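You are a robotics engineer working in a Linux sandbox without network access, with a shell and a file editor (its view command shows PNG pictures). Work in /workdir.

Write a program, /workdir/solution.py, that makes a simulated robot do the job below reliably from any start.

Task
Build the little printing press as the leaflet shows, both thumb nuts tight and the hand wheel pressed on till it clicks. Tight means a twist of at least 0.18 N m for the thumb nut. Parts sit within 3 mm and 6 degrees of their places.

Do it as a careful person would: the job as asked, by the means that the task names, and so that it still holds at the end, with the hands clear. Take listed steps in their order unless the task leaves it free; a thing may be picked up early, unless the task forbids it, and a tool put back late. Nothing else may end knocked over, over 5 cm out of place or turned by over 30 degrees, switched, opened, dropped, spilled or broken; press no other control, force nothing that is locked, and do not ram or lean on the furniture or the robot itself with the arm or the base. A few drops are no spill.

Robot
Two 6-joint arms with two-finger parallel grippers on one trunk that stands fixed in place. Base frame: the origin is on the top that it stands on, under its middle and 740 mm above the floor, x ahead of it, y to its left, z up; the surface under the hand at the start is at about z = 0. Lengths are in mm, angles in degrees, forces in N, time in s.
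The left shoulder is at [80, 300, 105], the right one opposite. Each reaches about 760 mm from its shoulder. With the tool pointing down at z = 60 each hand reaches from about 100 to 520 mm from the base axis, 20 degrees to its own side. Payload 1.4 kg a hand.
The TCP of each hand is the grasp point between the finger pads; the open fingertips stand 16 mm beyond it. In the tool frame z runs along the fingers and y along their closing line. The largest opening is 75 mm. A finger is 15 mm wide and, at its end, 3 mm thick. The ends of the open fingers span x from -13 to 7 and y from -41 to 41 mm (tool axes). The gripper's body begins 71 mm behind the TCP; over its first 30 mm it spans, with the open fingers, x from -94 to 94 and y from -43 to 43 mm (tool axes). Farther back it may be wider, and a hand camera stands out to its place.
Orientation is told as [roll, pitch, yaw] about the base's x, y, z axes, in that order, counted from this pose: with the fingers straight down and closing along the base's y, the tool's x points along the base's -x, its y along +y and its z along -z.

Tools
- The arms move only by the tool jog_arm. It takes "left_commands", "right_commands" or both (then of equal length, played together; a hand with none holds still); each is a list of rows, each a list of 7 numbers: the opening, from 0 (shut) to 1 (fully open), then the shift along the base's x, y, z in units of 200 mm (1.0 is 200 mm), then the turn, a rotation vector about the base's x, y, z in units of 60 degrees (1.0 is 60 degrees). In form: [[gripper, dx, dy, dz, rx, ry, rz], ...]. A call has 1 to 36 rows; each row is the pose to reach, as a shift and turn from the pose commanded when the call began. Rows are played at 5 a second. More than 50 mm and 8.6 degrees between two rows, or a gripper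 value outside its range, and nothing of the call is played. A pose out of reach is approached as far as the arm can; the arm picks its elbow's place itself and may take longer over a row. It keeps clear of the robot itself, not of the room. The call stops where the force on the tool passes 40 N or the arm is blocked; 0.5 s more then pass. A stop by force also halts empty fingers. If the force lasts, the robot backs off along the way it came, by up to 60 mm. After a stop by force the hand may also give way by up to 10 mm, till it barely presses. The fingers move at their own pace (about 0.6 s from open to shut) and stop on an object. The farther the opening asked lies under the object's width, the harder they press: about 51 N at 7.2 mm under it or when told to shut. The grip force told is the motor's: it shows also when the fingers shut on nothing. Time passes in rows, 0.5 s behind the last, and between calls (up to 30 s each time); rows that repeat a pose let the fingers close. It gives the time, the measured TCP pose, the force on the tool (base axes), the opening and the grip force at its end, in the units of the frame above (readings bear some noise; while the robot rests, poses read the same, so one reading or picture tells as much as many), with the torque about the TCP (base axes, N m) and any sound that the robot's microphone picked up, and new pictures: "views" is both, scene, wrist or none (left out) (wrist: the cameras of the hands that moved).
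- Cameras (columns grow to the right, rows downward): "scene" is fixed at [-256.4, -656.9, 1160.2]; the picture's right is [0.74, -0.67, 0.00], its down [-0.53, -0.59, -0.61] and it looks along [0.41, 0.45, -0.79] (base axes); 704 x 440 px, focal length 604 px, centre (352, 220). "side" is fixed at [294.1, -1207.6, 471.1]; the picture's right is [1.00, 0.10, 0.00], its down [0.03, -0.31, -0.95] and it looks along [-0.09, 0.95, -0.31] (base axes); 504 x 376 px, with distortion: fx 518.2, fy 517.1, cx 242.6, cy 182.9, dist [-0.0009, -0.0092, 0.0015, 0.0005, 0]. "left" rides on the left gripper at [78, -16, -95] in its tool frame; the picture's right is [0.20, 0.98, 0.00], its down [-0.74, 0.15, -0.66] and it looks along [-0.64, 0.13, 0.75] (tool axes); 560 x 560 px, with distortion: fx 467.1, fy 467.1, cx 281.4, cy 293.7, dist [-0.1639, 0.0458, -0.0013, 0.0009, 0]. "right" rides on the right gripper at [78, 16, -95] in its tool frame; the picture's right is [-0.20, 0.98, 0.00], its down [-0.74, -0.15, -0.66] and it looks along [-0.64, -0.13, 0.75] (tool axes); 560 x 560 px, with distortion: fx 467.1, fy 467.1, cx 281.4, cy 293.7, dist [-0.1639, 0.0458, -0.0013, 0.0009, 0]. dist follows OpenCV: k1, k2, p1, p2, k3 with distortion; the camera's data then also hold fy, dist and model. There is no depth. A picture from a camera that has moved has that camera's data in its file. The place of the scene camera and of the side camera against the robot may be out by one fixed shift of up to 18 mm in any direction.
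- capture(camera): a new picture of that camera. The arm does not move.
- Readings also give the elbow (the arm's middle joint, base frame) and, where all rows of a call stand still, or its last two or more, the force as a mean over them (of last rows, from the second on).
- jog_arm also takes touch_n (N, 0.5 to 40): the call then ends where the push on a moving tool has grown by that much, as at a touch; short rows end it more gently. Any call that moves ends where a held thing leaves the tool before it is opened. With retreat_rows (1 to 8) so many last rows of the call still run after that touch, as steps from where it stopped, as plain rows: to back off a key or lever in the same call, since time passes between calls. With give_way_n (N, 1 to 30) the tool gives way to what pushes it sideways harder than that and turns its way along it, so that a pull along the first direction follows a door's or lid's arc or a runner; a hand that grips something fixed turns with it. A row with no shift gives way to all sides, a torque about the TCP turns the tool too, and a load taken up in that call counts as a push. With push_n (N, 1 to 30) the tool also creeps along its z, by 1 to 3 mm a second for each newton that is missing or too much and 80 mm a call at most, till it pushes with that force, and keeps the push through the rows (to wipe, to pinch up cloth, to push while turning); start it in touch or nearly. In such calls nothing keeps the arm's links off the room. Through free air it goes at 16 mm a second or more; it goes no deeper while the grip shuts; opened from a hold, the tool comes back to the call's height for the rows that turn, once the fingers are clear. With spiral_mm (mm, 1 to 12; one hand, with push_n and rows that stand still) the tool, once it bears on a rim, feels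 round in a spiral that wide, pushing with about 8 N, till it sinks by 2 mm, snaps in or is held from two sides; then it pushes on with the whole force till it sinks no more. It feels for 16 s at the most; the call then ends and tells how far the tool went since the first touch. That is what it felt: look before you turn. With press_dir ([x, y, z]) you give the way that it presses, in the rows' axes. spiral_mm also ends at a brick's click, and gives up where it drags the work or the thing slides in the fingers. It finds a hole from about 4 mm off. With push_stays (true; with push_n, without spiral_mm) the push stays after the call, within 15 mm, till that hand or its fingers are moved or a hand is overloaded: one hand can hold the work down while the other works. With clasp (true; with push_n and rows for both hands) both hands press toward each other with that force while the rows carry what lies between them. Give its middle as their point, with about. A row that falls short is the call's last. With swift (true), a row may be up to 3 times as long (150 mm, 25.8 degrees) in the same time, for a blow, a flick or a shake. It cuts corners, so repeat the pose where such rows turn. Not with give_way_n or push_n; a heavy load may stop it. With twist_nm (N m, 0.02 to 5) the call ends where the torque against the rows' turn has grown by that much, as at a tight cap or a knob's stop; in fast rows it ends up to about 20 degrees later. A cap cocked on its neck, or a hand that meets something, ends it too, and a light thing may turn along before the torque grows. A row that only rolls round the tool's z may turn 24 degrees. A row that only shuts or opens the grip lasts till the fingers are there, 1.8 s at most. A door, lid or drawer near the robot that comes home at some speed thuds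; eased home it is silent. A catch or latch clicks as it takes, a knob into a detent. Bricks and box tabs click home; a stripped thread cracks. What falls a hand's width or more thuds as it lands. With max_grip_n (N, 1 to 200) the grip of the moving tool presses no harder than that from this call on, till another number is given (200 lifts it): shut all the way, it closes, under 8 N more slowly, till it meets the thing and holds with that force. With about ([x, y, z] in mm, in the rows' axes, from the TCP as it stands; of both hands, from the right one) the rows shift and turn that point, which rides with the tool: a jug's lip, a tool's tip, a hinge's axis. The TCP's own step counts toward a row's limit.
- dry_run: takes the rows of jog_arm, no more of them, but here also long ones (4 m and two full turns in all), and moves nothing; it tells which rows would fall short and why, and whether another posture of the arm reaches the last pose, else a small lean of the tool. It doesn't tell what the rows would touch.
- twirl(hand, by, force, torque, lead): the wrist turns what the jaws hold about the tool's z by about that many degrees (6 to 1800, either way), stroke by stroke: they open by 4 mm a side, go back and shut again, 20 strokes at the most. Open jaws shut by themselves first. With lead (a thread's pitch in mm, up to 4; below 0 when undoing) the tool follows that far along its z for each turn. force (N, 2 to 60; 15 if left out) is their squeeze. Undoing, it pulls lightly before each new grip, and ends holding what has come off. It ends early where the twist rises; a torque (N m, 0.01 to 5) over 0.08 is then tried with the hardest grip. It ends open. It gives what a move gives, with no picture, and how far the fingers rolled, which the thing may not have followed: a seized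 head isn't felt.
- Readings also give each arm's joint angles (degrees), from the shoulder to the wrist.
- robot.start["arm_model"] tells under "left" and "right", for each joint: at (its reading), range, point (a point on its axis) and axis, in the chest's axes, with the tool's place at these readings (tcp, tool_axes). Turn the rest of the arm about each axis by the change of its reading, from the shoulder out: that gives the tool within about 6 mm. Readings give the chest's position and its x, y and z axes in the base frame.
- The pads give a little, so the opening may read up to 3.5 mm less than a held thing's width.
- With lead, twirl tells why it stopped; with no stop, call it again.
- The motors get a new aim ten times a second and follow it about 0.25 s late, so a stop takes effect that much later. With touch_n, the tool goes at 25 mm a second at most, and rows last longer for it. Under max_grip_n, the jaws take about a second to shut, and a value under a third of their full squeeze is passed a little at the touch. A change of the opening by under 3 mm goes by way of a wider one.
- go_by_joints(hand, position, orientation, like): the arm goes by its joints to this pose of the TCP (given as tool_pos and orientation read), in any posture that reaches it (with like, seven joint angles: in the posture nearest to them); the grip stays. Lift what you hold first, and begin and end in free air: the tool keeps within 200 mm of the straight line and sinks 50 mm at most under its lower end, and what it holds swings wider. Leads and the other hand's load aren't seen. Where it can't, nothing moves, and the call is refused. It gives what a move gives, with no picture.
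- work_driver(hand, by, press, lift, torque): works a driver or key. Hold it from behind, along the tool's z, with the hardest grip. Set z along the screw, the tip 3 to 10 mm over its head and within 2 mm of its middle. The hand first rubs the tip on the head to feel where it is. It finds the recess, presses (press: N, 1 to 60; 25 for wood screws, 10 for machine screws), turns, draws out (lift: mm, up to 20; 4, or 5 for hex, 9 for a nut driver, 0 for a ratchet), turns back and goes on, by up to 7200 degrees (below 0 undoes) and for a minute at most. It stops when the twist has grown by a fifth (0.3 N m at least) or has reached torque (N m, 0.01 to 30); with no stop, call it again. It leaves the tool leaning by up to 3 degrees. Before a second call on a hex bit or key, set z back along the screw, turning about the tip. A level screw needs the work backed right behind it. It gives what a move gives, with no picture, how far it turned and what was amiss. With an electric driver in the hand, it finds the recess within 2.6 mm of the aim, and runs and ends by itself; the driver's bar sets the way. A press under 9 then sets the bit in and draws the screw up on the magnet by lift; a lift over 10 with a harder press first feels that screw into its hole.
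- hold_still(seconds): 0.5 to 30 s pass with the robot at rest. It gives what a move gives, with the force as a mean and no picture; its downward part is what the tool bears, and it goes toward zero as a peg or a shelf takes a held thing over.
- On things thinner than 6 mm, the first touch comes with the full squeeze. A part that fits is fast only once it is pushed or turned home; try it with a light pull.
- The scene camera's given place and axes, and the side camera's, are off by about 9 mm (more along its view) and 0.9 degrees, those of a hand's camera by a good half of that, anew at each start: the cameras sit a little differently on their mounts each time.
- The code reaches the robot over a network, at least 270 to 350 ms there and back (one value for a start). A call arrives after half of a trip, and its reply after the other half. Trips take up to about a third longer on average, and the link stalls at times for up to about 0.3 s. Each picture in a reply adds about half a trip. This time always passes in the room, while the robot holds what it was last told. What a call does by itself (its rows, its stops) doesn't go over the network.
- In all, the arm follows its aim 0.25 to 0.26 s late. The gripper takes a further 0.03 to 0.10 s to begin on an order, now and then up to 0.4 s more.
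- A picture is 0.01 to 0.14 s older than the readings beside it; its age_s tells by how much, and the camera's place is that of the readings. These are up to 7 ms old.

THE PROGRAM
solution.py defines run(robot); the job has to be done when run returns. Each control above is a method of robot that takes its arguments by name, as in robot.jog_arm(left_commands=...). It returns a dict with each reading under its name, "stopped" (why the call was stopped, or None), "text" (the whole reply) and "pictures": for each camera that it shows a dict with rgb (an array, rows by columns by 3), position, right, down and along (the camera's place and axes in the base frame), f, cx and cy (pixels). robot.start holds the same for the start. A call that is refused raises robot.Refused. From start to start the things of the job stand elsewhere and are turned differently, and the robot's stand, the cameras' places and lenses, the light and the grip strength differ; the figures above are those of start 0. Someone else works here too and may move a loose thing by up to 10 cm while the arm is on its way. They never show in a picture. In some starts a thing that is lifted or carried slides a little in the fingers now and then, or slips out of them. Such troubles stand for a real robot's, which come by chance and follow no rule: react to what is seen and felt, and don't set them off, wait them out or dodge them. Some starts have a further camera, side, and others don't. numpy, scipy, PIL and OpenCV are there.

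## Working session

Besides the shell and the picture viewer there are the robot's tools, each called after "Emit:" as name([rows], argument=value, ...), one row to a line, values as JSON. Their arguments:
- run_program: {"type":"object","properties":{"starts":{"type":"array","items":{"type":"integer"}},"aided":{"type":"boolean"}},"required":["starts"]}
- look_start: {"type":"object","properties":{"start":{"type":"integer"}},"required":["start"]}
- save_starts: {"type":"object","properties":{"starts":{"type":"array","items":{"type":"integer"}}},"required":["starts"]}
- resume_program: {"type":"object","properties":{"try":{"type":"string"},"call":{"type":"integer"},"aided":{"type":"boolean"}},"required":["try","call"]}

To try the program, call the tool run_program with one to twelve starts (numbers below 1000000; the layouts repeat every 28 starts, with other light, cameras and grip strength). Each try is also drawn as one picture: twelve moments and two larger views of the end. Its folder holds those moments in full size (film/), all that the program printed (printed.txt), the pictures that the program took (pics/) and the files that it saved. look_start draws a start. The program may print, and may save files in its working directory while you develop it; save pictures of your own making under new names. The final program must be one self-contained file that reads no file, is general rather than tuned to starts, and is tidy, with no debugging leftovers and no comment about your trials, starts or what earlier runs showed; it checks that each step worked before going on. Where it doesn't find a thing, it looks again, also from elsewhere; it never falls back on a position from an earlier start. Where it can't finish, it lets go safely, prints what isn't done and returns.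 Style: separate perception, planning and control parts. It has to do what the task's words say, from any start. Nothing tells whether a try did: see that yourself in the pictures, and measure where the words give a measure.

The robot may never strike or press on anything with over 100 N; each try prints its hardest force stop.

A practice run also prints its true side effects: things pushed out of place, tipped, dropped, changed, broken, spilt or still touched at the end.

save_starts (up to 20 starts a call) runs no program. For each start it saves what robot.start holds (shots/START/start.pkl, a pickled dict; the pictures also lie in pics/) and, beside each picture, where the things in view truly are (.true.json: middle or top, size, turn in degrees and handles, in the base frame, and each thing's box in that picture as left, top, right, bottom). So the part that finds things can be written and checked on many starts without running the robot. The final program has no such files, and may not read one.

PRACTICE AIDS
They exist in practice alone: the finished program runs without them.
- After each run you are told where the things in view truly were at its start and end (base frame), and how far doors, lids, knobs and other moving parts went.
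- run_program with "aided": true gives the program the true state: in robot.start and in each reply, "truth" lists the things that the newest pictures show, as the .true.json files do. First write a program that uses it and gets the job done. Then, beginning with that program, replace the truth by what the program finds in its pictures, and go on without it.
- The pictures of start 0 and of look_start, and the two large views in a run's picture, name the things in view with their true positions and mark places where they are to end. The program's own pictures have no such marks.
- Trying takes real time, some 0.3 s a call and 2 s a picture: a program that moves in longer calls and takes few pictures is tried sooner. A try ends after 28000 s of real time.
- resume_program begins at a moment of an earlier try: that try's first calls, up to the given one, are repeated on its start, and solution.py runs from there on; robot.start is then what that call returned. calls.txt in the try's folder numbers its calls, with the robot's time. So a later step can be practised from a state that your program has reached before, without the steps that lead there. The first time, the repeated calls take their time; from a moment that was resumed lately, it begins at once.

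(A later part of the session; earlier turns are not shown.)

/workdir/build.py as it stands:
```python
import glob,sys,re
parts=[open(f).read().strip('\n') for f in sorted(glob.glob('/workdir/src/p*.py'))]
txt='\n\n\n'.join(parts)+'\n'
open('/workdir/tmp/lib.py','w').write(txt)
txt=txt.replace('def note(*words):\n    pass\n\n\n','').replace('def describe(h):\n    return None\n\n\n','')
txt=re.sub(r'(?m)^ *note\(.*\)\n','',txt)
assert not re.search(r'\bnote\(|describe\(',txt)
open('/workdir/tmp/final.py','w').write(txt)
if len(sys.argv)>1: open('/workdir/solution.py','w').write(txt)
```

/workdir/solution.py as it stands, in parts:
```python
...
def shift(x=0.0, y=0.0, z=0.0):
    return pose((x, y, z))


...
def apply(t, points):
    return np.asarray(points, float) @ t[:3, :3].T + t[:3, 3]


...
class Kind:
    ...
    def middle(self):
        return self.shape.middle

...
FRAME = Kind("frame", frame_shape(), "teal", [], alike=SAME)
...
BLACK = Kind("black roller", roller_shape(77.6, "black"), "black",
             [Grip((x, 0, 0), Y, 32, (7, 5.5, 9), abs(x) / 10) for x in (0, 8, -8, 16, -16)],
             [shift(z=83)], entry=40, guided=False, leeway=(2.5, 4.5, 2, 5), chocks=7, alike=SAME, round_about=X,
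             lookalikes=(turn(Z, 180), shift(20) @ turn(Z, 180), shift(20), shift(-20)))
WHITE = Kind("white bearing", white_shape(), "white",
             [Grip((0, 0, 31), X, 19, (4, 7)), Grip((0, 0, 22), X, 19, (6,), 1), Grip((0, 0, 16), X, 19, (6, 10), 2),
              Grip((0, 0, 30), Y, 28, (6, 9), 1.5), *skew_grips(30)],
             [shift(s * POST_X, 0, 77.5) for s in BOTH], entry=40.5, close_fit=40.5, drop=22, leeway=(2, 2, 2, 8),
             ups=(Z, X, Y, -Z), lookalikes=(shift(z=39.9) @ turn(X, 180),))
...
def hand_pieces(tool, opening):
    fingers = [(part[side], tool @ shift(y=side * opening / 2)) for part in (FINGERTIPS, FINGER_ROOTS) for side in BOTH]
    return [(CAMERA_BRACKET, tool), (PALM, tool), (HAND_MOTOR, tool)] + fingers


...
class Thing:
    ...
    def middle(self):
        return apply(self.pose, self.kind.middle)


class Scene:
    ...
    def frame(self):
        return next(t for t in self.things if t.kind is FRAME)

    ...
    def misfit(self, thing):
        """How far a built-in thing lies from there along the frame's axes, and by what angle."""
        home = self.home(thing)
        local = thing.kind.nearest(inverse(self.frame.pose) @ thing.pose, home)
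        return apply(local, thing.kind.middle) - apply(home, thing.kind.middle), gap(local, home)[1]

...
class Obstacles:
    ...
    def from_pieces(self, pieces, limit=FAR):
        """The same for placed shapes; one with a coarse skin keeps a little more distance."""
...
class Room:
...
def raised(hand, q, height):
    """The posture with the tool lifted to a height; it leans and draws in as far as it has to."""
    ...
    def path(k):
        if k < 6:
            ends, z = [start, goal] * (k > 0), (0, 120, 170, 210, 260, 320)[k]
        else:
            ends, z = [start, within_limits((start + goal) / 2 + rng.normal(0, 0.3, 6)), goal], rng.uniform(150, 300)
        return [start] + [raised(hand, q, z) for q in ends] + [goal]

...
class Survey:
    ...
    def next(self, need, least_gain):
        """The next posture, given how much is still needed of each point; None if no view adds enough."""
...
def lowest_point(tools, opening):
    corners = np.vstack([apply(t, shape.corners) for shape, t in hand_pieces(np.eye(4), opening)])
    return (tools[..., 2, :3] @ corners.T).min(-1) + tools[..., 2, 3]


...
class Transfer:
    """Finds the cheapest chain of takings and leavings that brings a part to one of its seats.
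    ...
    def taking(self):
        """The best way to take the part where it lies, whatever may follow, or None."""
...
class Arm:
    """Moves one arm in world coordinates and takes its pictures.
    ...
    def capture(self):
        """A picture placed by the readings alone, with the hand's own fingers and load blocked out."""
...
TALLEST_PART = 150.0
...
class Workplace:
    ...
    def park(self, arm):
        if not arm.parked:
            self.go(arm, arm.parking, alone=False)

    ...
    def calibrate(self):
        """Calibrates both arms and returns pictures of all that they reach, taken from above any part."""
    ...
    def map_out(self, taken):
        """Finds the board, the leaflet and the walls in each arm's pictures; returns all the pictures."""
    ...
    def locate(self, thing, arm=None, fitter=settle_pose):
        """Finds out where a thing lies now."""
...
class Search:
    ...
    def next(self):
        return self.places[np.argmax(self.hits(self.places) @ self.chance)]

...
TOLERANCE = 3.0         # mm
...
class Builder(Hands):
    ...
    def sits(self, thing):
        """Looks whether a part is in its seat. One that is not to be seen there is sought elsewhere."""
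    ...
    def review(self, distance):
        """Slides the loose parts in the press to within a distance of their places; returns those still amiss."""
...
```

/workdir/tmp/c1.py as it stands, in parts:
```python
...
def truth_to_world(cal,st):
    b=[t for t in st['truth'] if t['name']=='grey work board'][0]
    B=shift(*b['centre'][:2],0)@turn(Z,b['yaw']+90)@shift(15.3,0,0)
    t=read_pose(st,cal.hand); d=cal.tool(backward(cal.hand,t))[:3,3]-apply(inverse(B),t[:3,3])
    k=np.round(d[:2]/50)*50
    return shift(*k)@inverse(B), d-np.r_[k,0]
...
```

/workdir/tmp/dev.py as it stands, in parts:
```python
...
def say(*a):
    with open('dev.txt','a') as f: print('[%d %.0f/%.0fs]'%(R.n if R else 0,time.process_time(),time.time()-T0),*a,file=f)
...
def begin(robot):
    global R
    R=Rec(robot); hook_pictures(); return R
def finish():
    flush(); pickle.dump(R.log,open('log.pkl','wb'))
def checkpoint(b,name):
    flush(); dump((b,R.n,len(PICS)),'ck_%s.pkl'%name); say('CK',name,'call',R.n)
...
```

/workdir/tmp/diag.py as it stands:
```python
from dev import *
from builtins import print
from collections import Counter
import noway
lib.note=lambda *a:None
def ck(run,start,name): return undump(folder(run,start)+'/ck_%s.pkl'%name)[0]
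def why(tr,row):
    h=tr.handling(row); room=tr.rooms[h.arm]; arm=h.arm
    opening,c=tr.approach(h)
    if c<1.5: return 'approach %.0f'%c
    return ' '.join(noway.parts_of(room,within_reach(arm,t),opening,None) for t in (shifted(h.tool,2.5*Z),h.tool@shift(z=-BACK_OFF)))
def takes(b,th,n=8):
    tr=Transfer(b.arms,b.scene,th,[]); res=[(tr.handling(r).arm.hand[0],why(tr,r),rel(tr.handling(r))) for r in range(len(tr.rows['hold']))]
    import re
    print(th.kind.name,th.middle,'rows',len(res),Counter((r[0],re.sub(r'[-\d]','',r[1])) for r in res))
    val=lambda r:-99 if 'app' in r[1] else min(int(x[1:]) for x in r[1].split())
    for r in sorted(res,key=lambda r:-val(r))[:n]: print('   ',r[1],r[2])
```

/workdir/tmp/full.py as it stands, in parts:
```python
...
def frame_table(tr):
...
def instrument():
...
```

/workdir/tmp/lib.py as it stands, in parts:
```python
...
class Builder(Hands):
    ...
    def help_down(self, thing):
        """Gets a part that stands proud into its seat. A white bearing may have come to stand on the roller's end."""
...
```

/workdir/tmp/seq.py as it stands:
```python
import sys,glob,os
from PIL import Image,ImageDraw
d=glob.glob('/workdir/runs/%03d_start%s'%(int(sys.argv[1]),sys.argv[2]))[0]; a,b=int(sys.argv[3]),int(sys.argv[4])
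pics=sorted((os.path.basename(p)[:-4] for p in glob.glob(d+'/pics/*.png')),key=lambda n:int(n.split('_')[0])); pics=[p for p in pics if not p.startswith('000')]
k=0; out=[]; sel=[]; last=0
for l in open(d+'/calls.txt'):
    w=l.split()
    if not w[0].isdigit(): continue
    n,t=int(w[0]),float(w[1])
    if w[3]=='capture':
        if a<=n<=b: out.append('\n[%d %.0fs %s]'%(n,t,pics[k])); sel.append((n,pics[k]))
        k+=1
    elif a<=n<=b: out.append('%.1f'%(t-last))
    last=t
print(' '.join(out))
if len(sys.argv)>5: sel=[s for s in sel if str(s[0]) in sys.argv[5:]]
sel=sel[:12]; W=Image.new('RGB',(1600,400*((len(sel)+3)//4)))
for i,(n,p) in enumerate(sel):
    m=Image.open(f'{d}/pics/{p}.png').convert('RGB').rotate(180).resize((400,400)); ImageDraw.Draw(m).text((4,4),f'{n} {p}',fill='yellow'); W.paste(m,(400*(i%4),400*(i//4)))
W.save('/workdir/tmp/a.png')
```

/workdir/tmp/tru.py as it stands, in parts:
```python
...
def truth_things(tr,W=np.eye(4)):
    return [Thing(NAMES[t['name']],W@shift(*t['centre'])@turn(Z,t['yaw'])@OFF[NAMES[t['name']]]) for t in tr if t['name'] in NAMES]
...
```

```bash
cd /workdir && cat > tmp/probe2.py <<'E'
import sys; sys.path.insert(0,'/workdir/tmp')
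from full import *
def run(robot):
    R=begin(robot); instrument()
    try:
        l=R.capture(camera='left'); r=R.capture(camera='right'); s=R.capture(camera='scene')
        st=dict(robot.start); st.update(s); st['pictures']={**l['pictures'],**r['pictures']}; R.start=st
        say('START',frame_table(R.truth))
        b=Builder(R)
        for arm in b.arms:
            if not arm.parked: arm.travel([arm.rest, raised(arm.hand, arm.rest, TALLEST_PART + 55), arm.parking])
        line,travel=Arm.line,Arm.travel; n=[0]
        def skip(self,*a,**k):
            n[0]+=1
            if n[0]==4: Arm.line,Arm.travel=line,travel
        Arm.line=Arm.travel=skip
        pictures=b.map_out(b.calibrate()); sc=b.scene
        for arm in b.arms: b.park(arm)
        s=R.capture(camera='scene'); b.W=truth_to_world(b.arms[0].calibration,{**st,**s})
        sc.things=truth_things(R.truth,b.W); F=sc.frame.pose
        for t in sc.things:
            if t.kind is FRAME: continue
            seat=min(t.kind.seats,key=lambda q:np.linalg.norm(apply(F@q,t.kind.middle)-t.middle))
            if np.linalg.norm(apply(F@seat,t.kind.middle)-t.middle)<30:
                t.seat=seat
                if t.kind is BLACK: t.pose=F@seat@shift(-2)
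        sc.bounds=sc.bounds[1:]
        say([(t.kind.name,t.seat is not None) for t in sc.things])
        b.locate(sc.frame)
        roller=next(t for t in sc.things if t.kind is BLACK); white=max((t for t in sc.things if t.kind is WHITE),key=lambda t:t.middle[2])
        say('roller sits',b.sits(roller),sc.misfit(roller)); say('white sits',b.sits(white),sc.misfit(white))
        b.done=[]; checkpoint(b,'proud')
        say('help_down',b.help_down(white),sc.misfit(white))
        for arm in b.arms: b.park(arm)
        R.capture(camera='scene'); say('AFTER',frame_table(R.truth))
        say('review',b.review(0.6*TOLERANCE))
        for arm in b.arms: b.park(arm)
        R.capture(camera='scene'); say('END',frame_table(R.truth))
    except Exception: say('CRASH',traceback.format_exc())
    finish()
E
cp tmp/probe2.py solution.py
```

```text
(no output)
```

Emit:
resume_program(try="042_start311", call=551, aided=true)

```text
start 311: the program ran to its end; ended at 1570 s after 134 calls; force stops 0; side effects: none; picture: runs/043_start311/film.png
truly, at the start (base frame, mm): press frame middle [300.0, 125.0, 73.0], turned 142.0 degrees; brass lower bearing middle [145.0, 283.0, 16.0], turned 102.0 degrees; white upper bearing middle [174.0, 71.0, 26.0], turned 89.0 degrees; brass lower bearing middle [448.0, 120.0, 18.0], turned 101.0 degrees; white upper bearing middle [322.0, -244.0, 26.0], turned -102.0 degrees; steel roller middle [231.0, 293.0, 22.0], turned -177.0 degrees; black rubber roller middle [253.0, -116.0, 22.0], turned -177.0 degrees; press bed middle [370.0, 495.0, 24.0], turned 140.0 degrees; red felt pad middle [377.0, 356.0, 16.0], turned -87.0 degrees; teal top bridge middle [437.0, -232.0, 18.0], turned -87.0 degrees;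 thumb nut middle [397.0, -105.0, 14.0], turned -10.0 degrees; thumb nut middle [218.0, -225.0, 14.0], turned -134.0 degrees; red hand wheel middle [316.0, -284.0, 33.0], turned 3.0 degrees; grey work board middle [430.0, 104.0, 7.0], turned -87.0 degrees; leaflet middle [588.0, 112.0, 139.0], turned -87.0 degrees; yellow t-shirt middle [351.0, -689.0, 33.0]
truly, at the end (base frame, mm): press frame middle [299.0, 125.0, 73.0], turned 142.0 degrees; white upper bearing middle [262.0, 153.0, 103.0], turned -38.0 degrees; brass lower bearing middle [336.0, 97.0, 42.0], turned 142.0 degrees; white upper bearing middle [336.0, 97.0, 106.0], turned -37.0 degrees; steel roller middle [299.0, 125.0, 47.0], turned -128.0 degrees; black rubber roller middle [293.0, 131.0, 89.0], turned 53.0 degrees; press bed middle [299.0, 125.0, 74.0], turned 143.0 degrees; red felt pad middle [299.0, 124.0, 71.0], turned -37.0 degrees; teal top bridge middle [437.0, -231.0, 18.0], turned -87.0 degrees; thumb nut middle [397.0, -105.0, 14.0], turned -10.0 degrees; thumb nut middle [217.0, -225.0, 14.0], turned -134.0 degrees; red hand wheel middle [315.0, -284.0, 33.0], turned 3.0 degrees; yellow t-shirt middle [351.0, -689.0, 33.0]; grey work board middle [430.0, 104.0, 7.0], turned -87.0 degrees
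```

```bash
cd /workdir && cp tmp/solution_042.py solution.py; cut -c1-420 runs/043*/dev.txt | tail -50
```

```text
[3 1/701s] START white[-0.4,0.1,-0.5]/1/0 brass[-0.4,-0.7,0.5]/0/0 white[-1.0,0.1,19.5]/0/4 steel[0.0,0.0,-0.0]/0/90 black[-4.4,-0.7,-0.0]/1/90 bed[0.0,0.0,0.1]/1/0 felt [-2.8,0.3,0.1]/1/0 bridg:loose thumb:loose thumb:loose hand :loose
[67 7/799s] [('frame', False), ('white bearing', True), ('brass bearing', True), ('white bearing', True), ('steel roller', True), ('black roller', True), ('bed', True), ('felt pad', True), ('bridge', False), ('thumb nut', False), ('thumb nut', False), ('hand wheel', False)]
[71 7/809s]  p31 examine frame 2 0.69 756 [ 1.   0.6 -0.4 -0.1  0.1  0.4]
[75 8/815s]  p33 examine black roller 2 0.87 309 [ 1.8 -0.4  0.  -0.  -0.1  0.9]
[75 8/815s]  p33 sits [-3.6 -0.8  0. ] 0.86
[75 8/815s] roller sits False (array([-3.64, -0.76,  0.03]), 0.857252220796365)
[79 9/820s]  p35 examine white bearing 2 0.95 326 [ -1.    1.5   0.3   1.4  -6.1 179.9]
[79 9/820s]  p35 sits [-0.4  0.4 19.7] 4.01
[79 9/820s] white sits False (array([-0.38,  0.41, 19.7 ]), 4.008919341867672)
[79 9/820s] CK proud call 79
[79 10/822s]  p35 nudge l tcp[307. 129.  97.] lean15 w32 q[-35.   4. 106.  58.   0.   3.] g[ 4.  0. -8.]
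[82 10/825s]  p36 frame 0.66 241 [-0.2 -0.  -0.4 -0.  -0.1  0. ]
[89 10/830s]  p36 closed 31.0 32 [ 0.2  0.3  0.5  0.  -0.1  0. ]
[102 11/850s]  p38 examine white bearing 2 0.76 455 [  0.6  -1.4  -2.2   1.5  -6.7 179.6]
[102 11/850s]  p38 sits [-0.7  0.4 17.6] 0.45
[102 11/850s]  p38 nudge r tcp[337.  92. 142.] lean30 w19 q[55. 28. 67. 55.  1.  5.] g[-0.  7. 41.]
[106 11/856s]  p39 frame 0.72 175 [-0.1  0.4 -0.   0.   0.   0.1]
[110 11/859s]  p39 closed 18.0 19 [-0.2 -0.1  0.8  0.1 -0.2 -0.1]
[120 12/879s]  p41 examine white bearing 2 0.83 374 [ 0.3  0.4  1.3 -0.6 -1.3  0.6]
[120 12/879s]  p41 sits [ 0.  -0.2  2.9] 1.58
[120 12/879s] help_down False (array([ 0.01, -0.22,  2.85]), 1.5775309385806981)
[122 12/883s] AFTER brass[-0.4,0.1,0.5]/0/0 white[0.4,0.7,-0.5]/0/0 brass[-0.4,-0.7,0.5]/0/0 white[-0.4,-0.7,2.5]/1/1 steel[0.0,0.0,-0.0]/0/90 black[-1.6,-1.0,-0.0]/1/90 bed[0.0,0.0,0.1]/1/0 felt [-0.6,0.8,0.1]/1/0 bridg:loose thumb:loose thumb:loose hand :loose
[126 14/889s]  p43 examine bed 2 0.54 454 [-0.4 -0.6 -0.1  0.3  0.1 -0.2]
[128 16/893s]  p44 examine bed 3 0.6 708 [-0.1 -0.7  0.2  0.3 -0.1 -0.1]
[132 17/900s]  p46 examine felt pad 2 0.92 249 [ -2.2   0.8   0.2   0.1  -0.1 179.4]
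[132 17/900s]  p46 review bed [-0.4  0.7  0.2] 0.92 felt pad [-0.4  0.8  0.2] 0.45
[132 17/900s] review []
[134 17/902s] END brass[-0.4,0.1,0.5]/0/0 white[0.4,0.7,-0.5]/0/0 brass[-0.4,-0.7,0.5]/0/0 white[-0.4,-0.7,2.5]/1/1 steel[0.0,0.0,-0.0]/0/90 black[-1.6,-1.0,-0.0]/1/90 bed[0.0,0.0,0.1]/1/0 felt [-0.6,0.8,0.1]/1/0 bridg:loose thumb:loose thumb:loose hand :loose
```

```bash
cd /workdir && export OMP_NUM_THREADS=1 && sed -n '/^class SeatTable/,/^class Transfer/p' solution.py; sed -n '/    def plan(self/,/^# ===/p' solution.py | head -60; cat > tmp/s6.py <<'E'
from diag import *
b=ck(43,311,'proud'); sc=b.scene
white=max((t for t in sc.things if t.kind is WHITE),key=lambda t:t.middle[2])
tr=Transfer(b.arms,sc,white,[]); h=tr.taking(); print(rel(h))
for d in (0,10,15,17,19.7):
    print(d,tr.others.from_pieces(hand_pieces(shift(z=-d)@h.tool,19),20), lowest_point(shift(z=-d)@h.tool,19)-6)
E
cd tmp; python3 s6.py; cd ..; python3 tmp/seq.py 42 328 270 400 | cut -c1-120
```

```text
class SeatTable:
    """How near to a seat each pose of the tool can bring a part. All poses are in the frame's axes."""

    def __init__(self, kind, seat, filled):
        self.kind, self.seat, self.known = kind, seat, {}
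        self.obstacles = Obstacles([(FRAME.shape, np.eye(4)), (TABLE, np.eye(4))] + [(k.shape, t) for k, t in filled])

    def release(self, tool, width):
        """The least distance from the seat that the hand can reach, and its clearance up to there."""
        key = (tool.round(1).tobytes(), width)
            kind, least, self.known[key] = self.kind, 8.0, (np.inf, 0.0)
            highest = kind.drop + SPARE_DROP
            near = np.arange(highest, -0.1, -1.0 if highest < 25 else -3.0)
            for height in np.r_[np.arange(highest + 12, kind.entry + 2 * HOVER, 12), near]:
                pieces = hand_pieces(pose(height * kind.way_out) @ tool, width + LET_GO)
                least = self.obstacles.from_pieces(pieces, least)
                if least < 0.5 or (height < kind.drop and least < min(2.5, self.known[key][1] - 0.3)):
                    break
                if height <= highest:
                    self.known[key] = (float(height), least)

    def widest(self, tool, width):
        """The opening with which to let go and draw back."""
        height = self.release(tool, width)[0]
        options = ((w, *self.release(tool, w)) for w in (width + 9, width + 4))
        roomy = (w for w, least, clearance in options if least <= height and clearance > 2.5)
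        return min(next(roomy, width) + LET_GO, MAX_OPENING)

    def cost(self, tool, width, held):
        """A part that is held already may be fitted with less to spare than one that is yet to be taken."""
        height, clearance = self.release(tool, width)
        if clearance < (0.5 if held else 1.5) or height > self.kind.drop + SPARE_DROP * held:
            return np.inf
        return 2 * height / self.kind.drop + 4 / max(clearance, 1.0)


@dataclass(eq=False)
class Handling:
    """An arm at a part, to take it or to leave it; at a seat, with that seat's table and the least height there."""
    arm: "Arm"
    grasp: Grasp
    part: np.ndarray
    table: SeatTable = None
    height: float = 0.0

    @property
    def tool(self):
        return self.part @ self.grasp.tool


def finished_press(scene):
    return [(kind.shape, scene.frame.pose @ seat) for kind in dict.fromkeys(STOCK) for seat in kind.seats]


def free_places(scene, thing, up, step=5.0):
    """Level poses at which a part can be set down with room around it: between the arms and before each."""
    kind, points = thing.kind, ground_points((110, -420), (520, 620), step)

    def distance_from(marked):
        return ndimage.distance_transform_edt(np.pad(~marked, 1))[1:-1, 1:-1] * step

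    def ground_plan(pieces):
        marked = np.zeros(points.shape[:2], np.uint8)
        for shape, t in pieces:
            cells = (apply(t, shape.corners) - points[0, 0])[:, 1::-1] / step
            cv2.fillConvexPoly(marked, cv2.convexHull(cells.round().astype(np.int32)), 1)
        return marked > 0

    inside = scene.inside_board(points)
    room = distance_from(ground_plan(scene.obstacles([thing]) + scene.bounds + finished_press(scene)))
    edge = distance_from((np.abs(inside) < step) | (inside < (-120 if kind.round_about is not X else 0)))
    strips = ground_plan([(k.shape, t) for k, t in scene.rests]) | scene.on_wood(points)
    uneven = distance_from(strips) < 12
    merits = np.minimum(room, 55) - 20 * (inside < 0) - 25 * uneven
    merits[(room < 12) | (edge < 6) | (uneven & kind.small)] = -1000
    places = []
    for yaw in range(0, 360, 30):
        footprint = np.zeros((45, 45), np.uint8)
        cells = apply(turn(Z, yaw) @ kind.standing(up), kind.shape.corners)[:, 1::-1] / step + 22
        cv2.fillConvexPoly(footprint, cv2.convexHull(cells.round().astype(np.int32)), 1)
        worst = cv2.erode(merits.astype(np.float32), footprint)
        for centre in ((270, 0), (270, 250), (270, -250)):
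            merit = worst - 0.15 * np.linalg.norm(points[..., :2] - centre, axis=-1)
            for _ in range(2):
                spot = points[np.unravel_index(np.argmax(merit), merit.shape)]
                if merit.max() > -500:
                    places.append(shift(*spot[:2], scene.ground(spot)) @ turn(Z, yaw))
                merit[np.linalg.norm(points - spot, axis=-1) < 70] = -1000
    return np.unique(np.reshape(places, (-1, 4, 4)), axis=0)


class Transfer:
    def plan(self):
        """Takings and leavings in turn (a held part's begin with a leaving), or None."""
        rows = self.search(2000)
        for widen in (self.add_relays, self.add_tipped, self.add_drops):
            if rows is None or self.total(rows) > RELAY_COST + 2:
                widen()
                rows = self.search(1500) or rows
        return rows and [self.handling(row) for row in rows]


@dataclass
class Strokes:
    """How an arm turns a nut: its tool's pose on the seated nut when a stroke begins, and a stroke's angle."""
    arm: "Arm"
    tool: np.ndarray
    angle: float


def clockwise(axis, degrees):
    """A turn about the z of a pose that tightens a right-hand thread."""
    return axis @ turn(Z, -degrees) @ inverse(axis)


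def plan_strokes(rooms, nut, step=10, longest=150):
    """The longest strokes about a nut's axis that an arm can make; the tool leans as little as will do."""
    best, merit = None, -np.inf
    circuit = np.array([turn(Z, -a) for a in range(0, 360, step)])
    grasps = [g for g in grasps_of(NUT) if g.tool[2, 2] < -np.cos(np.radians(46))]
    for grasp, room in itertools.product(sorted(grasps, key=lambda g: g.tool[2, 2]), rooms):
        arm, tools, cost = room.arm, nut @ circuit @ grasp.tool, 2 * angle_between(grasp.tool[:3, 2], -Z)
        postures = arm.calibration.joints(tools)
        fine = (joint_margin(postures) > 5) & np.isfinite(reach_cost(arm, shifted(tools, 8 * Z)))
        if min(fine.sum() * step, longest) - cost > merit:
            fine = [ok and room.clearance(q, TURNING_OPENING, limit=3) > 1 for ok, q in zip(fine, postures)]
            for first in range(len(fine)):
                angle = min(longest, step * ((fine[first:] + fine[:first] + [False]).index(False) - 1))
                if angle >= 30 and angle - cost > merit:
                    best, merit = Strokes(arm, inverse(nut) @ tools[first], angle), angle - cost
    return best


# =============================================================================
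r tcp[338.  92. 145.] lean25 w19 q[53. 35. 55. 67. -3.  5.] g[-0.  6. 42.]
0 4.509141569762477 121.23474624961867
10 2.780292206041686 111.23474624961867
15 2.527937392168134 106.23474624961867
17 2.393428844830261 104.23474624961867
19.7 2.267577980853389 101.53474624961868
2.5 1.0 1.1 2.0 1.1 1.6 2.6 1.5 
[278 635s 324_left] 7.0 
[280 642s 326_left] 2.9 1.7 1.6 1.6 1.7 1.6 
[287 654s 333_left] 3.5 1.7 1.4 2.2 1.5 6.3 4.5 
[295 675s 342_right] 2.0 3.3 
[298 681s 345_right] 5.0 5.9 
[301 692s 349_left] 3.1 1.6 1.7 1.4 1.4 2.1 1.8 1.7 3.1 6.5 1.7 
[313 718s 361_left] 3.1 
[315 722s 363_left] 2.2 6.0 2.0 
[319 732s 368_left] 2.5 1.2 2.1 1.2 1.3 1.2 1.2 1.6 2.7 1.7 
[330 750s 379_left] 6.1 
[332 756s 381_left] 2.4 1.2 1.1 
[336 761s 385_left] 3.0 
[338 764s 387_left] 2.2 1.2 1.9 1.7 3.2 5.5 1.4 
[346 782s 396_left] 6.3 2.5 
[349 791s 399_left] 6.7 2.1 3.9 
[353 804s 403_right] 3.9 
[355 808s 405_right] 2.6 5.3 5.6 
[359 822s 410_left] 2.5 1.3 2.0 1.3 1.6 2.7 1.6 
[367 835s 418_left] 8.4 
[369 844s 420_left] 2.4 1.1 1.0 1.1 
[374 850s 425_left] 2.8 1.3 
[377 854s 429_left] 2.2 1.1 1.0 1.1 1.0 2.0 1.8 1.7 2.8 2.9 1.6 
[389 874s 441_left] 6.5 2.7 
[392 884s 444_left] 4.0 
[394 888s 446_left] 2.9 
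[396 891s 448_left] 2.7 6.9 
[399 901s 452_left] 2.4
```

```bash
cd /workdir && python3 tmp/seq.py 42 328 255 320 | cut -c1-120; sed -n '/^def held_fits/,/^def strayed_poses/p' solution.py
```

```text
1.8 1.7 3.6 3.5 1.8 
[260 598s 305_left] 3.5 
[262 602s 307_left] 5.3 
[264 608s 309_left] 3.1 
[266 611s 311_left] 3.0 6.9 
[269 621s 315_left] 2.5 1.0 1.1 2.0 1.1 1.6 2.6 1.5 
[278 635s 324_left] 7.0 
[280 642s 326_left] 2.9 1.7 1.6 1.6 1.7 1.6 
[287 654s 333_left] 3.5 1.7 1.4 2.2 1.5 6.3 4.5 
[295 675s 342_right] 2.0 3.3 
[298 681s 345_right] 5.0 5.9 
[301 692s 349_left] 3.1 1.6 1.7 1.4 1.4 2.1 1.8 1.7 3.1 6.5 1.7 
[313 718s 361_left] 3.1 
[315 722s 363_left] 2.2 6.0 2.0 
[319 732s 368_left] 2.5
def held_fits(kind, expected, picture):
    """Fits of a part in the fingers. The picture tells a large part's distance poorly, so several are tried."""
    tool, shape = picture.tool, kind.shape
    along, prior = unit(tool[:3, 3] - picture.pose[:3, 3]), belief(IN_HAND, tool)
    fits = [fit_unless_moved(shape, expected, [picture], prior, belief(SLID_IN_HAND, tool))]
    if not kind.small:
        fits.append(fit_shape(shape, expected, [picture], prior, (5, 3, 2)))
        for distance, angle in itertools.product((-5, -2.5, 0, 2.5), (-3, 0, 3)):
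            start = pose(distance * along) @ tool @ turn(Y, angle) @ inverse(tool) @ fits[0].pose
            fits.append(fit_shape(shape, start, [picture], prior / 4, (5, 3, 2), expected))
    return fits


def held_pose(kind, known, picture):
    """The best fit of a part in the fingers, given poses that it has had there, the latest first.

    Edges behind the part may pass for its own, so the farther a fit lies from those poses, the better it has to be.
    """
    prior = belief(IN_HAND, picture.tool)

    def merit(fit):
        surprise = min(np.sqrt(move @ prior @ move) for move in (difference(t, fit.pose) for t in known))
        return fit.score - min(0.012 * surprise, 0.1)

    plain, *others = (fit for t in known for fit in held_fits(kind, t, picture))
    return max([plain] + [fit for fit in others if fit.score > SURELY_FOUND], key=merit)


def standing_pose(frame, _scene, pictures):
    """The best fit of the frame, which may have been pushed along the board. The less shows, the less it is moved."""
    support = sum(len(outline(FRAME.shape, frame.pose, p).points) for p in pictures)
    if support < ENOUGH_OF_FRAME:
        return Fit(frame.pose)
    if support < MUCH_OF_FRAME:
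        return fit_shape(FRAME.shape, frame.pose, pictures, belief(FRAME_STILL))
    return fit_unless_moved(FRAME.shape, frame.pose, pictures, belief(FRAME_STILL), belief(FRAME_PUSHED), 0.5)


def frame_as_seen(scene, picture):
    """The fit of the frame to one picture, whose camera may point a little otherwise than is thought."""
    frame = scene.frame.pose
    fit = standing_pose(scene.frame, scene, [picture])
    if fit.score < 0.62 and fit.support > MUCH_OF_FRAME:
        swings = carried(picture.pose, frame)
        prior = np.linalg.inv(np.linalg.inv(belief(FRAME_STILL)) + swings @ swings.T)
        turned = fit_around(FRAME.shape, frame, [picture], prior)
        fit = turned if turned.score > fit.score + 0.08 else fit
    return fit


def strayed_poses(kind, seat, frame, pictures):
```

View /workdir/tmp/a.png

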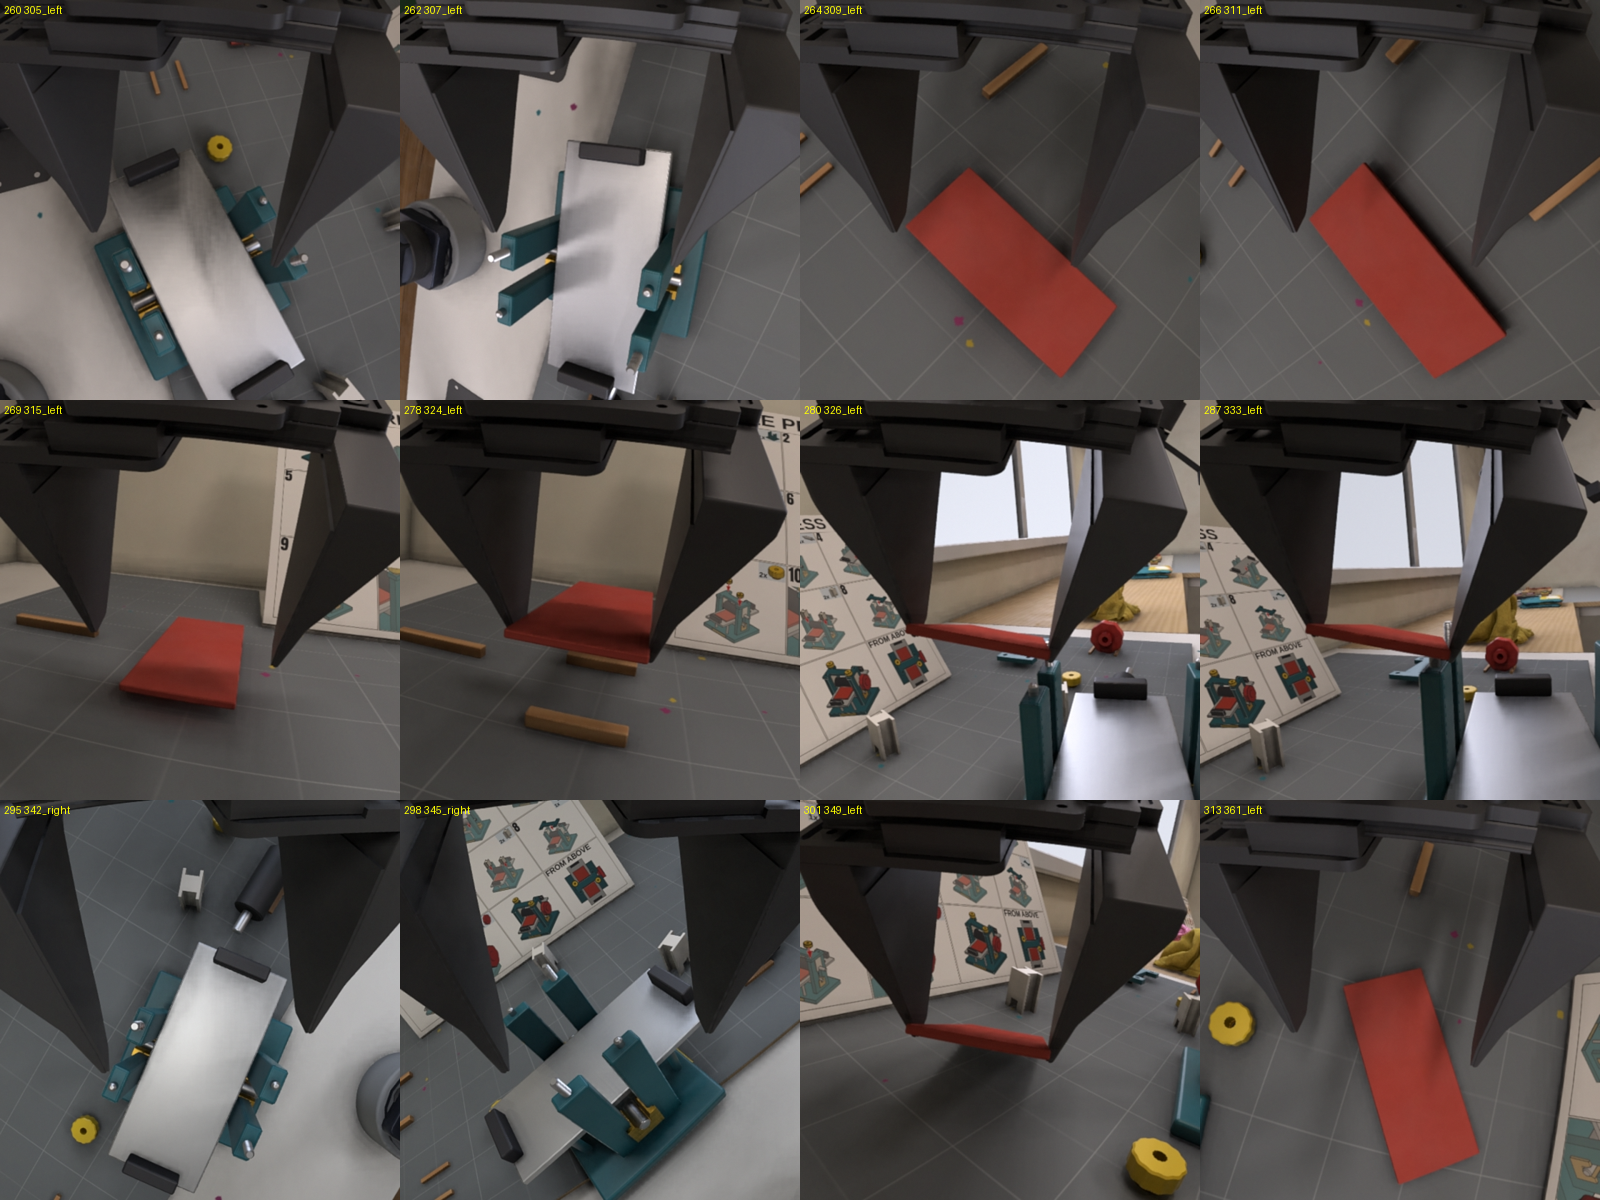

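```bash
cd /workdir && export OMP_NUM_THREADS=1 && cat tmp/s3.py; cat tmp/noway.py | head -30; sed -n '/^def within_reach/,/^def /p' solution.py; sed -n '/^def eased/,/^def /p' solution.py; sed -n '/^class Room/,/^def plan_views/p' solution.py | head -150
```

```text
import sys,json,glob; sys.path.insert(0,'/workdir/tmp')
from diag import *
def campose(fn):
    d=json.load(open(fn)); return pose(d['position'],nearest_rotation(np.array([d['right'],d['down'],d['along']]).T))
arms,sc=fake(0); A={a.hand:a for a in arms}
def tool_of(run,start,name):
    h=name.split('_')[1]; t=campose(folder(run,start)+'/pics/%s.json'%name)@inverse(A[h].calibration.nominal_mount); return h,t
if __name__=='__main__':
  for st,names in ((283,['911_left','914_left','921_left','936_left','945_left','960_left','973_left','980_left']),(296,['907_right','919_right','1003_right','1016_right'])):
    for n in names:
        h,t=tool_of(41,st,n); q=backward(h,t); room=Room(A[h],sc); L=link_poses(h,q)
        mast=Obstacles([(MAST,np.eye(4))]).from_pieces(hand_pieces(t,20)+[(ARM_LINKS[k],L[k]) for k in ARM_LINKS],100)
        print(st,n,t[:3,3].round(),'lean %.0f'%angle_between(t[:3,2],-Z),np.degrees(q).round(),'own %.1f'%room.own_clearance(q,30,None),'mast %.0f'%mast)
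import lib
from lib import *
from builtins import print
def parts_of(room,q,opening,load):
    arm=room.arm; L=arm.calibration.links(q); pcs=hand_pieces(L[-1]@pose(TCP_OFFSET),opening); lp=load_pieces(L[-1]@pose(TCP_OFFSET),load); balls=np.vstack([apply(L[k],ARM_BALLS[k]) for k in ARM_BALLS])
    d=dict(joint=joint_margin(q)*10,upper=room.things.from_points(apply(L[1],UPPER_ARM_BALLS),70)-40,balls=room.obstacles.from_points(balls,70)-40,hand=room.obstacles.from_pieces(pcs+lp),load=room.other_arm.from_pieces(lp),other=min(room.other_arm.from_pieces(pcs,60),room.other_arm.from_points(balls,100)-40)-25,self=2.5*(room.own_clearance(q,opening,load)-2.5))
    k=min(d,key=d.get); return '%s%.0f'%(k[0],d[k])
def explain(room,start,goal,opening,load):
    hand=room.arm.hand; out=['NOWAY %s %s %s -> %s %s'%(hand,np.degrees(start).round(),forward(hand,start)[:3,3].round(),np.degrees(goal).round(),forward(hand,goal)[:3,3].round())]
    if np.isnan(goal).any(): return out[0]
    for z in (170,260):
        way=[start,raised(hand,start,z),raised(hand,goal,z),goal]; st,_=resample(hand,way,25)
        out.append('  z%d '%z+' '.join(parts_of(room,q,opening,load) for q in st))
    return '\n'.join(out)
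def hook(say):
    pp=lib.plan_path
    def plan_path(room,start,goal,opening,load=None):
        r=pp(room,start,goal,opening,load)
        if r is None: say(explain(room,start,goal,opening,load))
        return r
    lib.plan_path=plan_path
def within_reach(arm, tool):
    """The posture for a tool pose; the tool leans outward about its TCP if the wrist demands it."""
    return within_limits(arm.calibration.joints(eased(arm, tool, (0, 0, 0), range(0, 30, 2))), 1.0)


def escape(room, q, opening, load):
def eased(arm, tool, point, leans):
    """A tool pose that leans outward about one of its points by the first of some angles that the wrist allows."""
    pivot = pose(apply(tool, point))
    axis = np.cross((pivot - arm.foot)[:3, 3], Z)
    tools = (pivot @ turn(axis, lean) @ inverse(pivot) @ tool for lean in leans)
    return next((t for t in tools if joint_margin(arm.calibration.joints(t)) > 2), tool)


def within_reach(arm, tool):
class Room:
    """What one arm has to keep clear of: the scene, the other arm and its own shoulder."""

    def __init__(self, arm, scene, without=(), other_q=None):
        self.arm = arm
        self.things = Obstacles(scene.obstacles(without))
        self.opaque = Obstacles(scene.obstacles(without) + [(ARM_FOOT, arm.foot)])
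        self.obstacles = Obstacles(scene.obstacles(without) + scene.bounds + [(FOOT_GUARD, arm.foot)], scene)
        self.other_arm = Obstacles(arm_pieces(arm.other, arm.other.q if other_q is None else other_q))

    def hides(self, eye, points):
        return self.opaque.hide(eye, points) | self.other_arm.hide(eye, points)

    def clearance(self, q, opening, load=None, limit=FAR):
        """The least distance of the arm, its hand and a load from anything."""
        if joint_margin(q) < 0.5:
            return -FAR
        links = self.arm.calibration.links(q)
        tool, balls = links[-1] @ pose(TCP_OFFSET), np.vstack([apply(links[k], ARM_BALLS[k]) for k in ARM_BALLS])
        limit = self.things.from_points(apply(links[1], UPPER_ARM_BALLS), limit + ARM_BALL_RADIUS) - ARM_BALL_RADIUS
        for obstacles, guard in ((self.obstacles, 0.0), (self.other_arm, ARM_GUARD)):
            limit = obstacles.from_points(balls, limit + guard + ARM_BALL_RADIUS) - ARM_BALL_RADIUS
            limit = obstacles.from_pieces(hand_pieces(tool, opening), limit) - guard
            limit = obstacles.from_pieces(load_pieces(tool, load), limit)
        return min(limit, OWN_ARM_SCALE * (self.own_clearance(q, opening, load) - 2.5))

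    def own_clearance(self, q, opening, load):
        """The hand's distance from the space that the robot guards around its upper arm, by the readings."""
        links = link_poses(self.arm.hand, q)
        tool = inverse(links[1]) @ links[-1] @ pose(TCP_OFFSET)
        camera = apply(tool @ self.arm.calibration.nominal_mount, [-CAMERA_DEPTH * Z])
        limit = UPPER_ARM.from_points(camera, FAR + CAMERA_RADIUS) - CAMERA_RADIUS
        return UPPER_ARM.from_pieces(hand_pieces(tool, opening)[1:] + load_pieces(tool, load), min(limit, FAR / 2))

    def passable(self, path, opening, load, margin):
        """Whether a path keeps the margin, or near its ends as much of it as they have."""
        ends = np.array([self.clearance(q, opening, load, margin) for q in (path[0], path[-1])])
        steps, lengths = resample(self.arm.hand, path, 14.0)
        for k in np.argsort(np.abs(np.arange(len(steps)) % 4 - 1.5), kind="stable"):
            needed = min(margin, *(ends - 1 + margin / 100 * np.array([lengths[k], lengths[-1] - lengths[k]])))
            if self.clearance(steps[k], opening, load, margin) < needed:
                return False
        return True


def sweep(hand, a, b):
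    """Roughly how far the farthest point of the hand travels between two postures."""
    distance, angle = gap(forward(hand, a), forward(hand, b))
    return distance + 2.2 * angle


def resample(hand, path, stride):
    """Postures along a path, about a stride apart, and the way covered up to each."""
    steps, lengths = [path[0]], [0.0]
    for a, b in zip(path, path[1:]):
        length = sweep(hand, a, (a + b) / 2) + sweep(hand, (a + b) / 2, b)
        count = int(length / stride) + 1
        steps += [a + (b - a) * k / count for k in range(1, count + 1)]
        lengths += list(lengths[-1] + length * np.arange(1, count + 1) / count)
    return np.array(steps), np.array(lengths)


def within_limits(q, margin=4.0):
    return np.clip(q, JOINT_LIMITS[0] + np.radians(margin), JOINT_LIMITS[1] - np.radians(margin))


def raised(hand, q, height):
    """The posture with the tool lifted to a height; it leans and draws in as far as it has to."""
    tool = forward(hand, q)
    inward = np.r_[unit((arm_base(hand) - tool[:3, 3])[:2]), 0]
    for draw in range(0, 300, 25):
        higher = backward(hand, pose(max(0.0, height - tool[2, 3]) * Z + draw * inward) @ tool)
        if not np.isnan(higher).any() and joint_margin(within_limits(higher)) > 1:
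            return within_limits(higher)
    return q


def eased(arm, tool, point, leans):
    """A tool pose that leans outward about one of its points by the first of some angles that the wrist allows."""
    pivot = pose(apply(tool, point))
    axis = np.cross((pivot - arm.foot)[:3, 3], Z)
    tools = (pivot @ turn(axis, lean) @ inverse(pivot) @ tool for lean in leans)
    return next((t for t in tools if joint_margin(arm.calibration.joints(t)) > 2), tool)


def within_reach(arm, tool):
    """The posture for a tool pose; the tool leans outward about its TCP if the wrist demands it."""
    return within_limits(arm.calibration.joints(eased(arm, tool, (0, 0, 0), range(0, 30, 2))), 1.0)


def escape(room, q, opening, load):
    """Short steps from a cramped posture, each to where there is more room."""
    hand, rng = room.arm.hand, np.random.default_rng(0)
    way, best = [q], room.clearance(q, opening, load, 24)
    for moves in rng.uniform(-1, 1, (40, 12, 6)) * RADIANS * np.repeat([4, 1], 3):
        if best < 24:
            steps = [backward(hand, displaced(forward(hand, way[-1]), move)) for move in moves]
            clearances = [room.clearance(step, opening, load, 24) for step in steps]
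            if max(clearances) > best + 0.2:
                way, best = way + [steps[int(np.argmax(clearances))]], max(clearances)
    return way


def plan_path(room, start, goal, opening, load=None):
    """Postures that lead from start to goal without touching anything, or None."""
    if np.isnan(goal).any():
        return None
    if path := plain_path(room, start, goal, opening, load):
        return path
    first, last = (escape(room, q, opening, load) for q in (start, goal))
    path = plain_path(room, first[-1], last[-1], opening, load)
    return path and first[:-1] + path + last[-2::-1]


def plain_path(room, start, goal, opening, load):
    """A clear path that is straight, or raised, or raised and bent once; None if there is none."""
    hand, rng = room.arm.hand, np.random.default_rng(0)

    @lru_cache(maxsize=None)
    def path(k):
        if k < 6:
            ends, z = [start, goal] * (k > 0), (0, 120, 170, 210, 260, 320)[k]
        else:
            ends, z = [start, within_limits((start + goal) / 2 + rng.normal(0, 0.3, 6)), goal], rng.uniform(150, 300)
        return [start] + [raised(hand, q, z) for q in ends] + [goal]

    options = ((path(k), margin) for margin, count in ((22, 6), (12, 16), (5, 50)) for k in range(count))
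    return next((way for way, margin in options if room.passable(way, opening, load, margin)), None)


def reach_cost(arm, tools, most_lean=0.0):
    """For many tool poses at once: inf out of reach, else the more the nearer a joint is to its limit.

    Where the wrist would bend too far, the tool may lean outward by some degrees, at a cost.
    Poses near the arm's own foot cost more, as its readings are poor there.
    """
    q, into = arm.calibration.joints(tools), inverse(arm.calibration.base)
    lean = np.clip(np.degrees(q[..., WRIST] - JOINT_LIMITS[1, WRIST]) + 2.6, 0, most_lean)
    q[..., WRIST] -= np.radians(lean)
    margin = joint_margin(q)
    for corner in ((85, 0, -100), (-80, 0, -85)):
        points = apply(into, tools[..., :3, :3] @ corner + tools[..., :3, 3])
        cramped = (np.linalg.norm(points[..., :2] - arm_base(arm.hand)[:2], axis=-1) < 65) & (points[..., 2] < 160)
        margin = np.where(cramped, -1.0, margin)
    radius = np.linalg.norm(apply(into, tools[..., :3, 3])[..., :2] - arm_base(arm.hand)[:2], axis=-1)
    return np.where(margin > 2.5, 5 / np.maximum(margin, 2.5) + 2 * lean + np.clip(14 - radius / 10, 0, 4), np.inf)


def shifted(tools, vectors):
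    """Many poses, each moved by a vector."""
```

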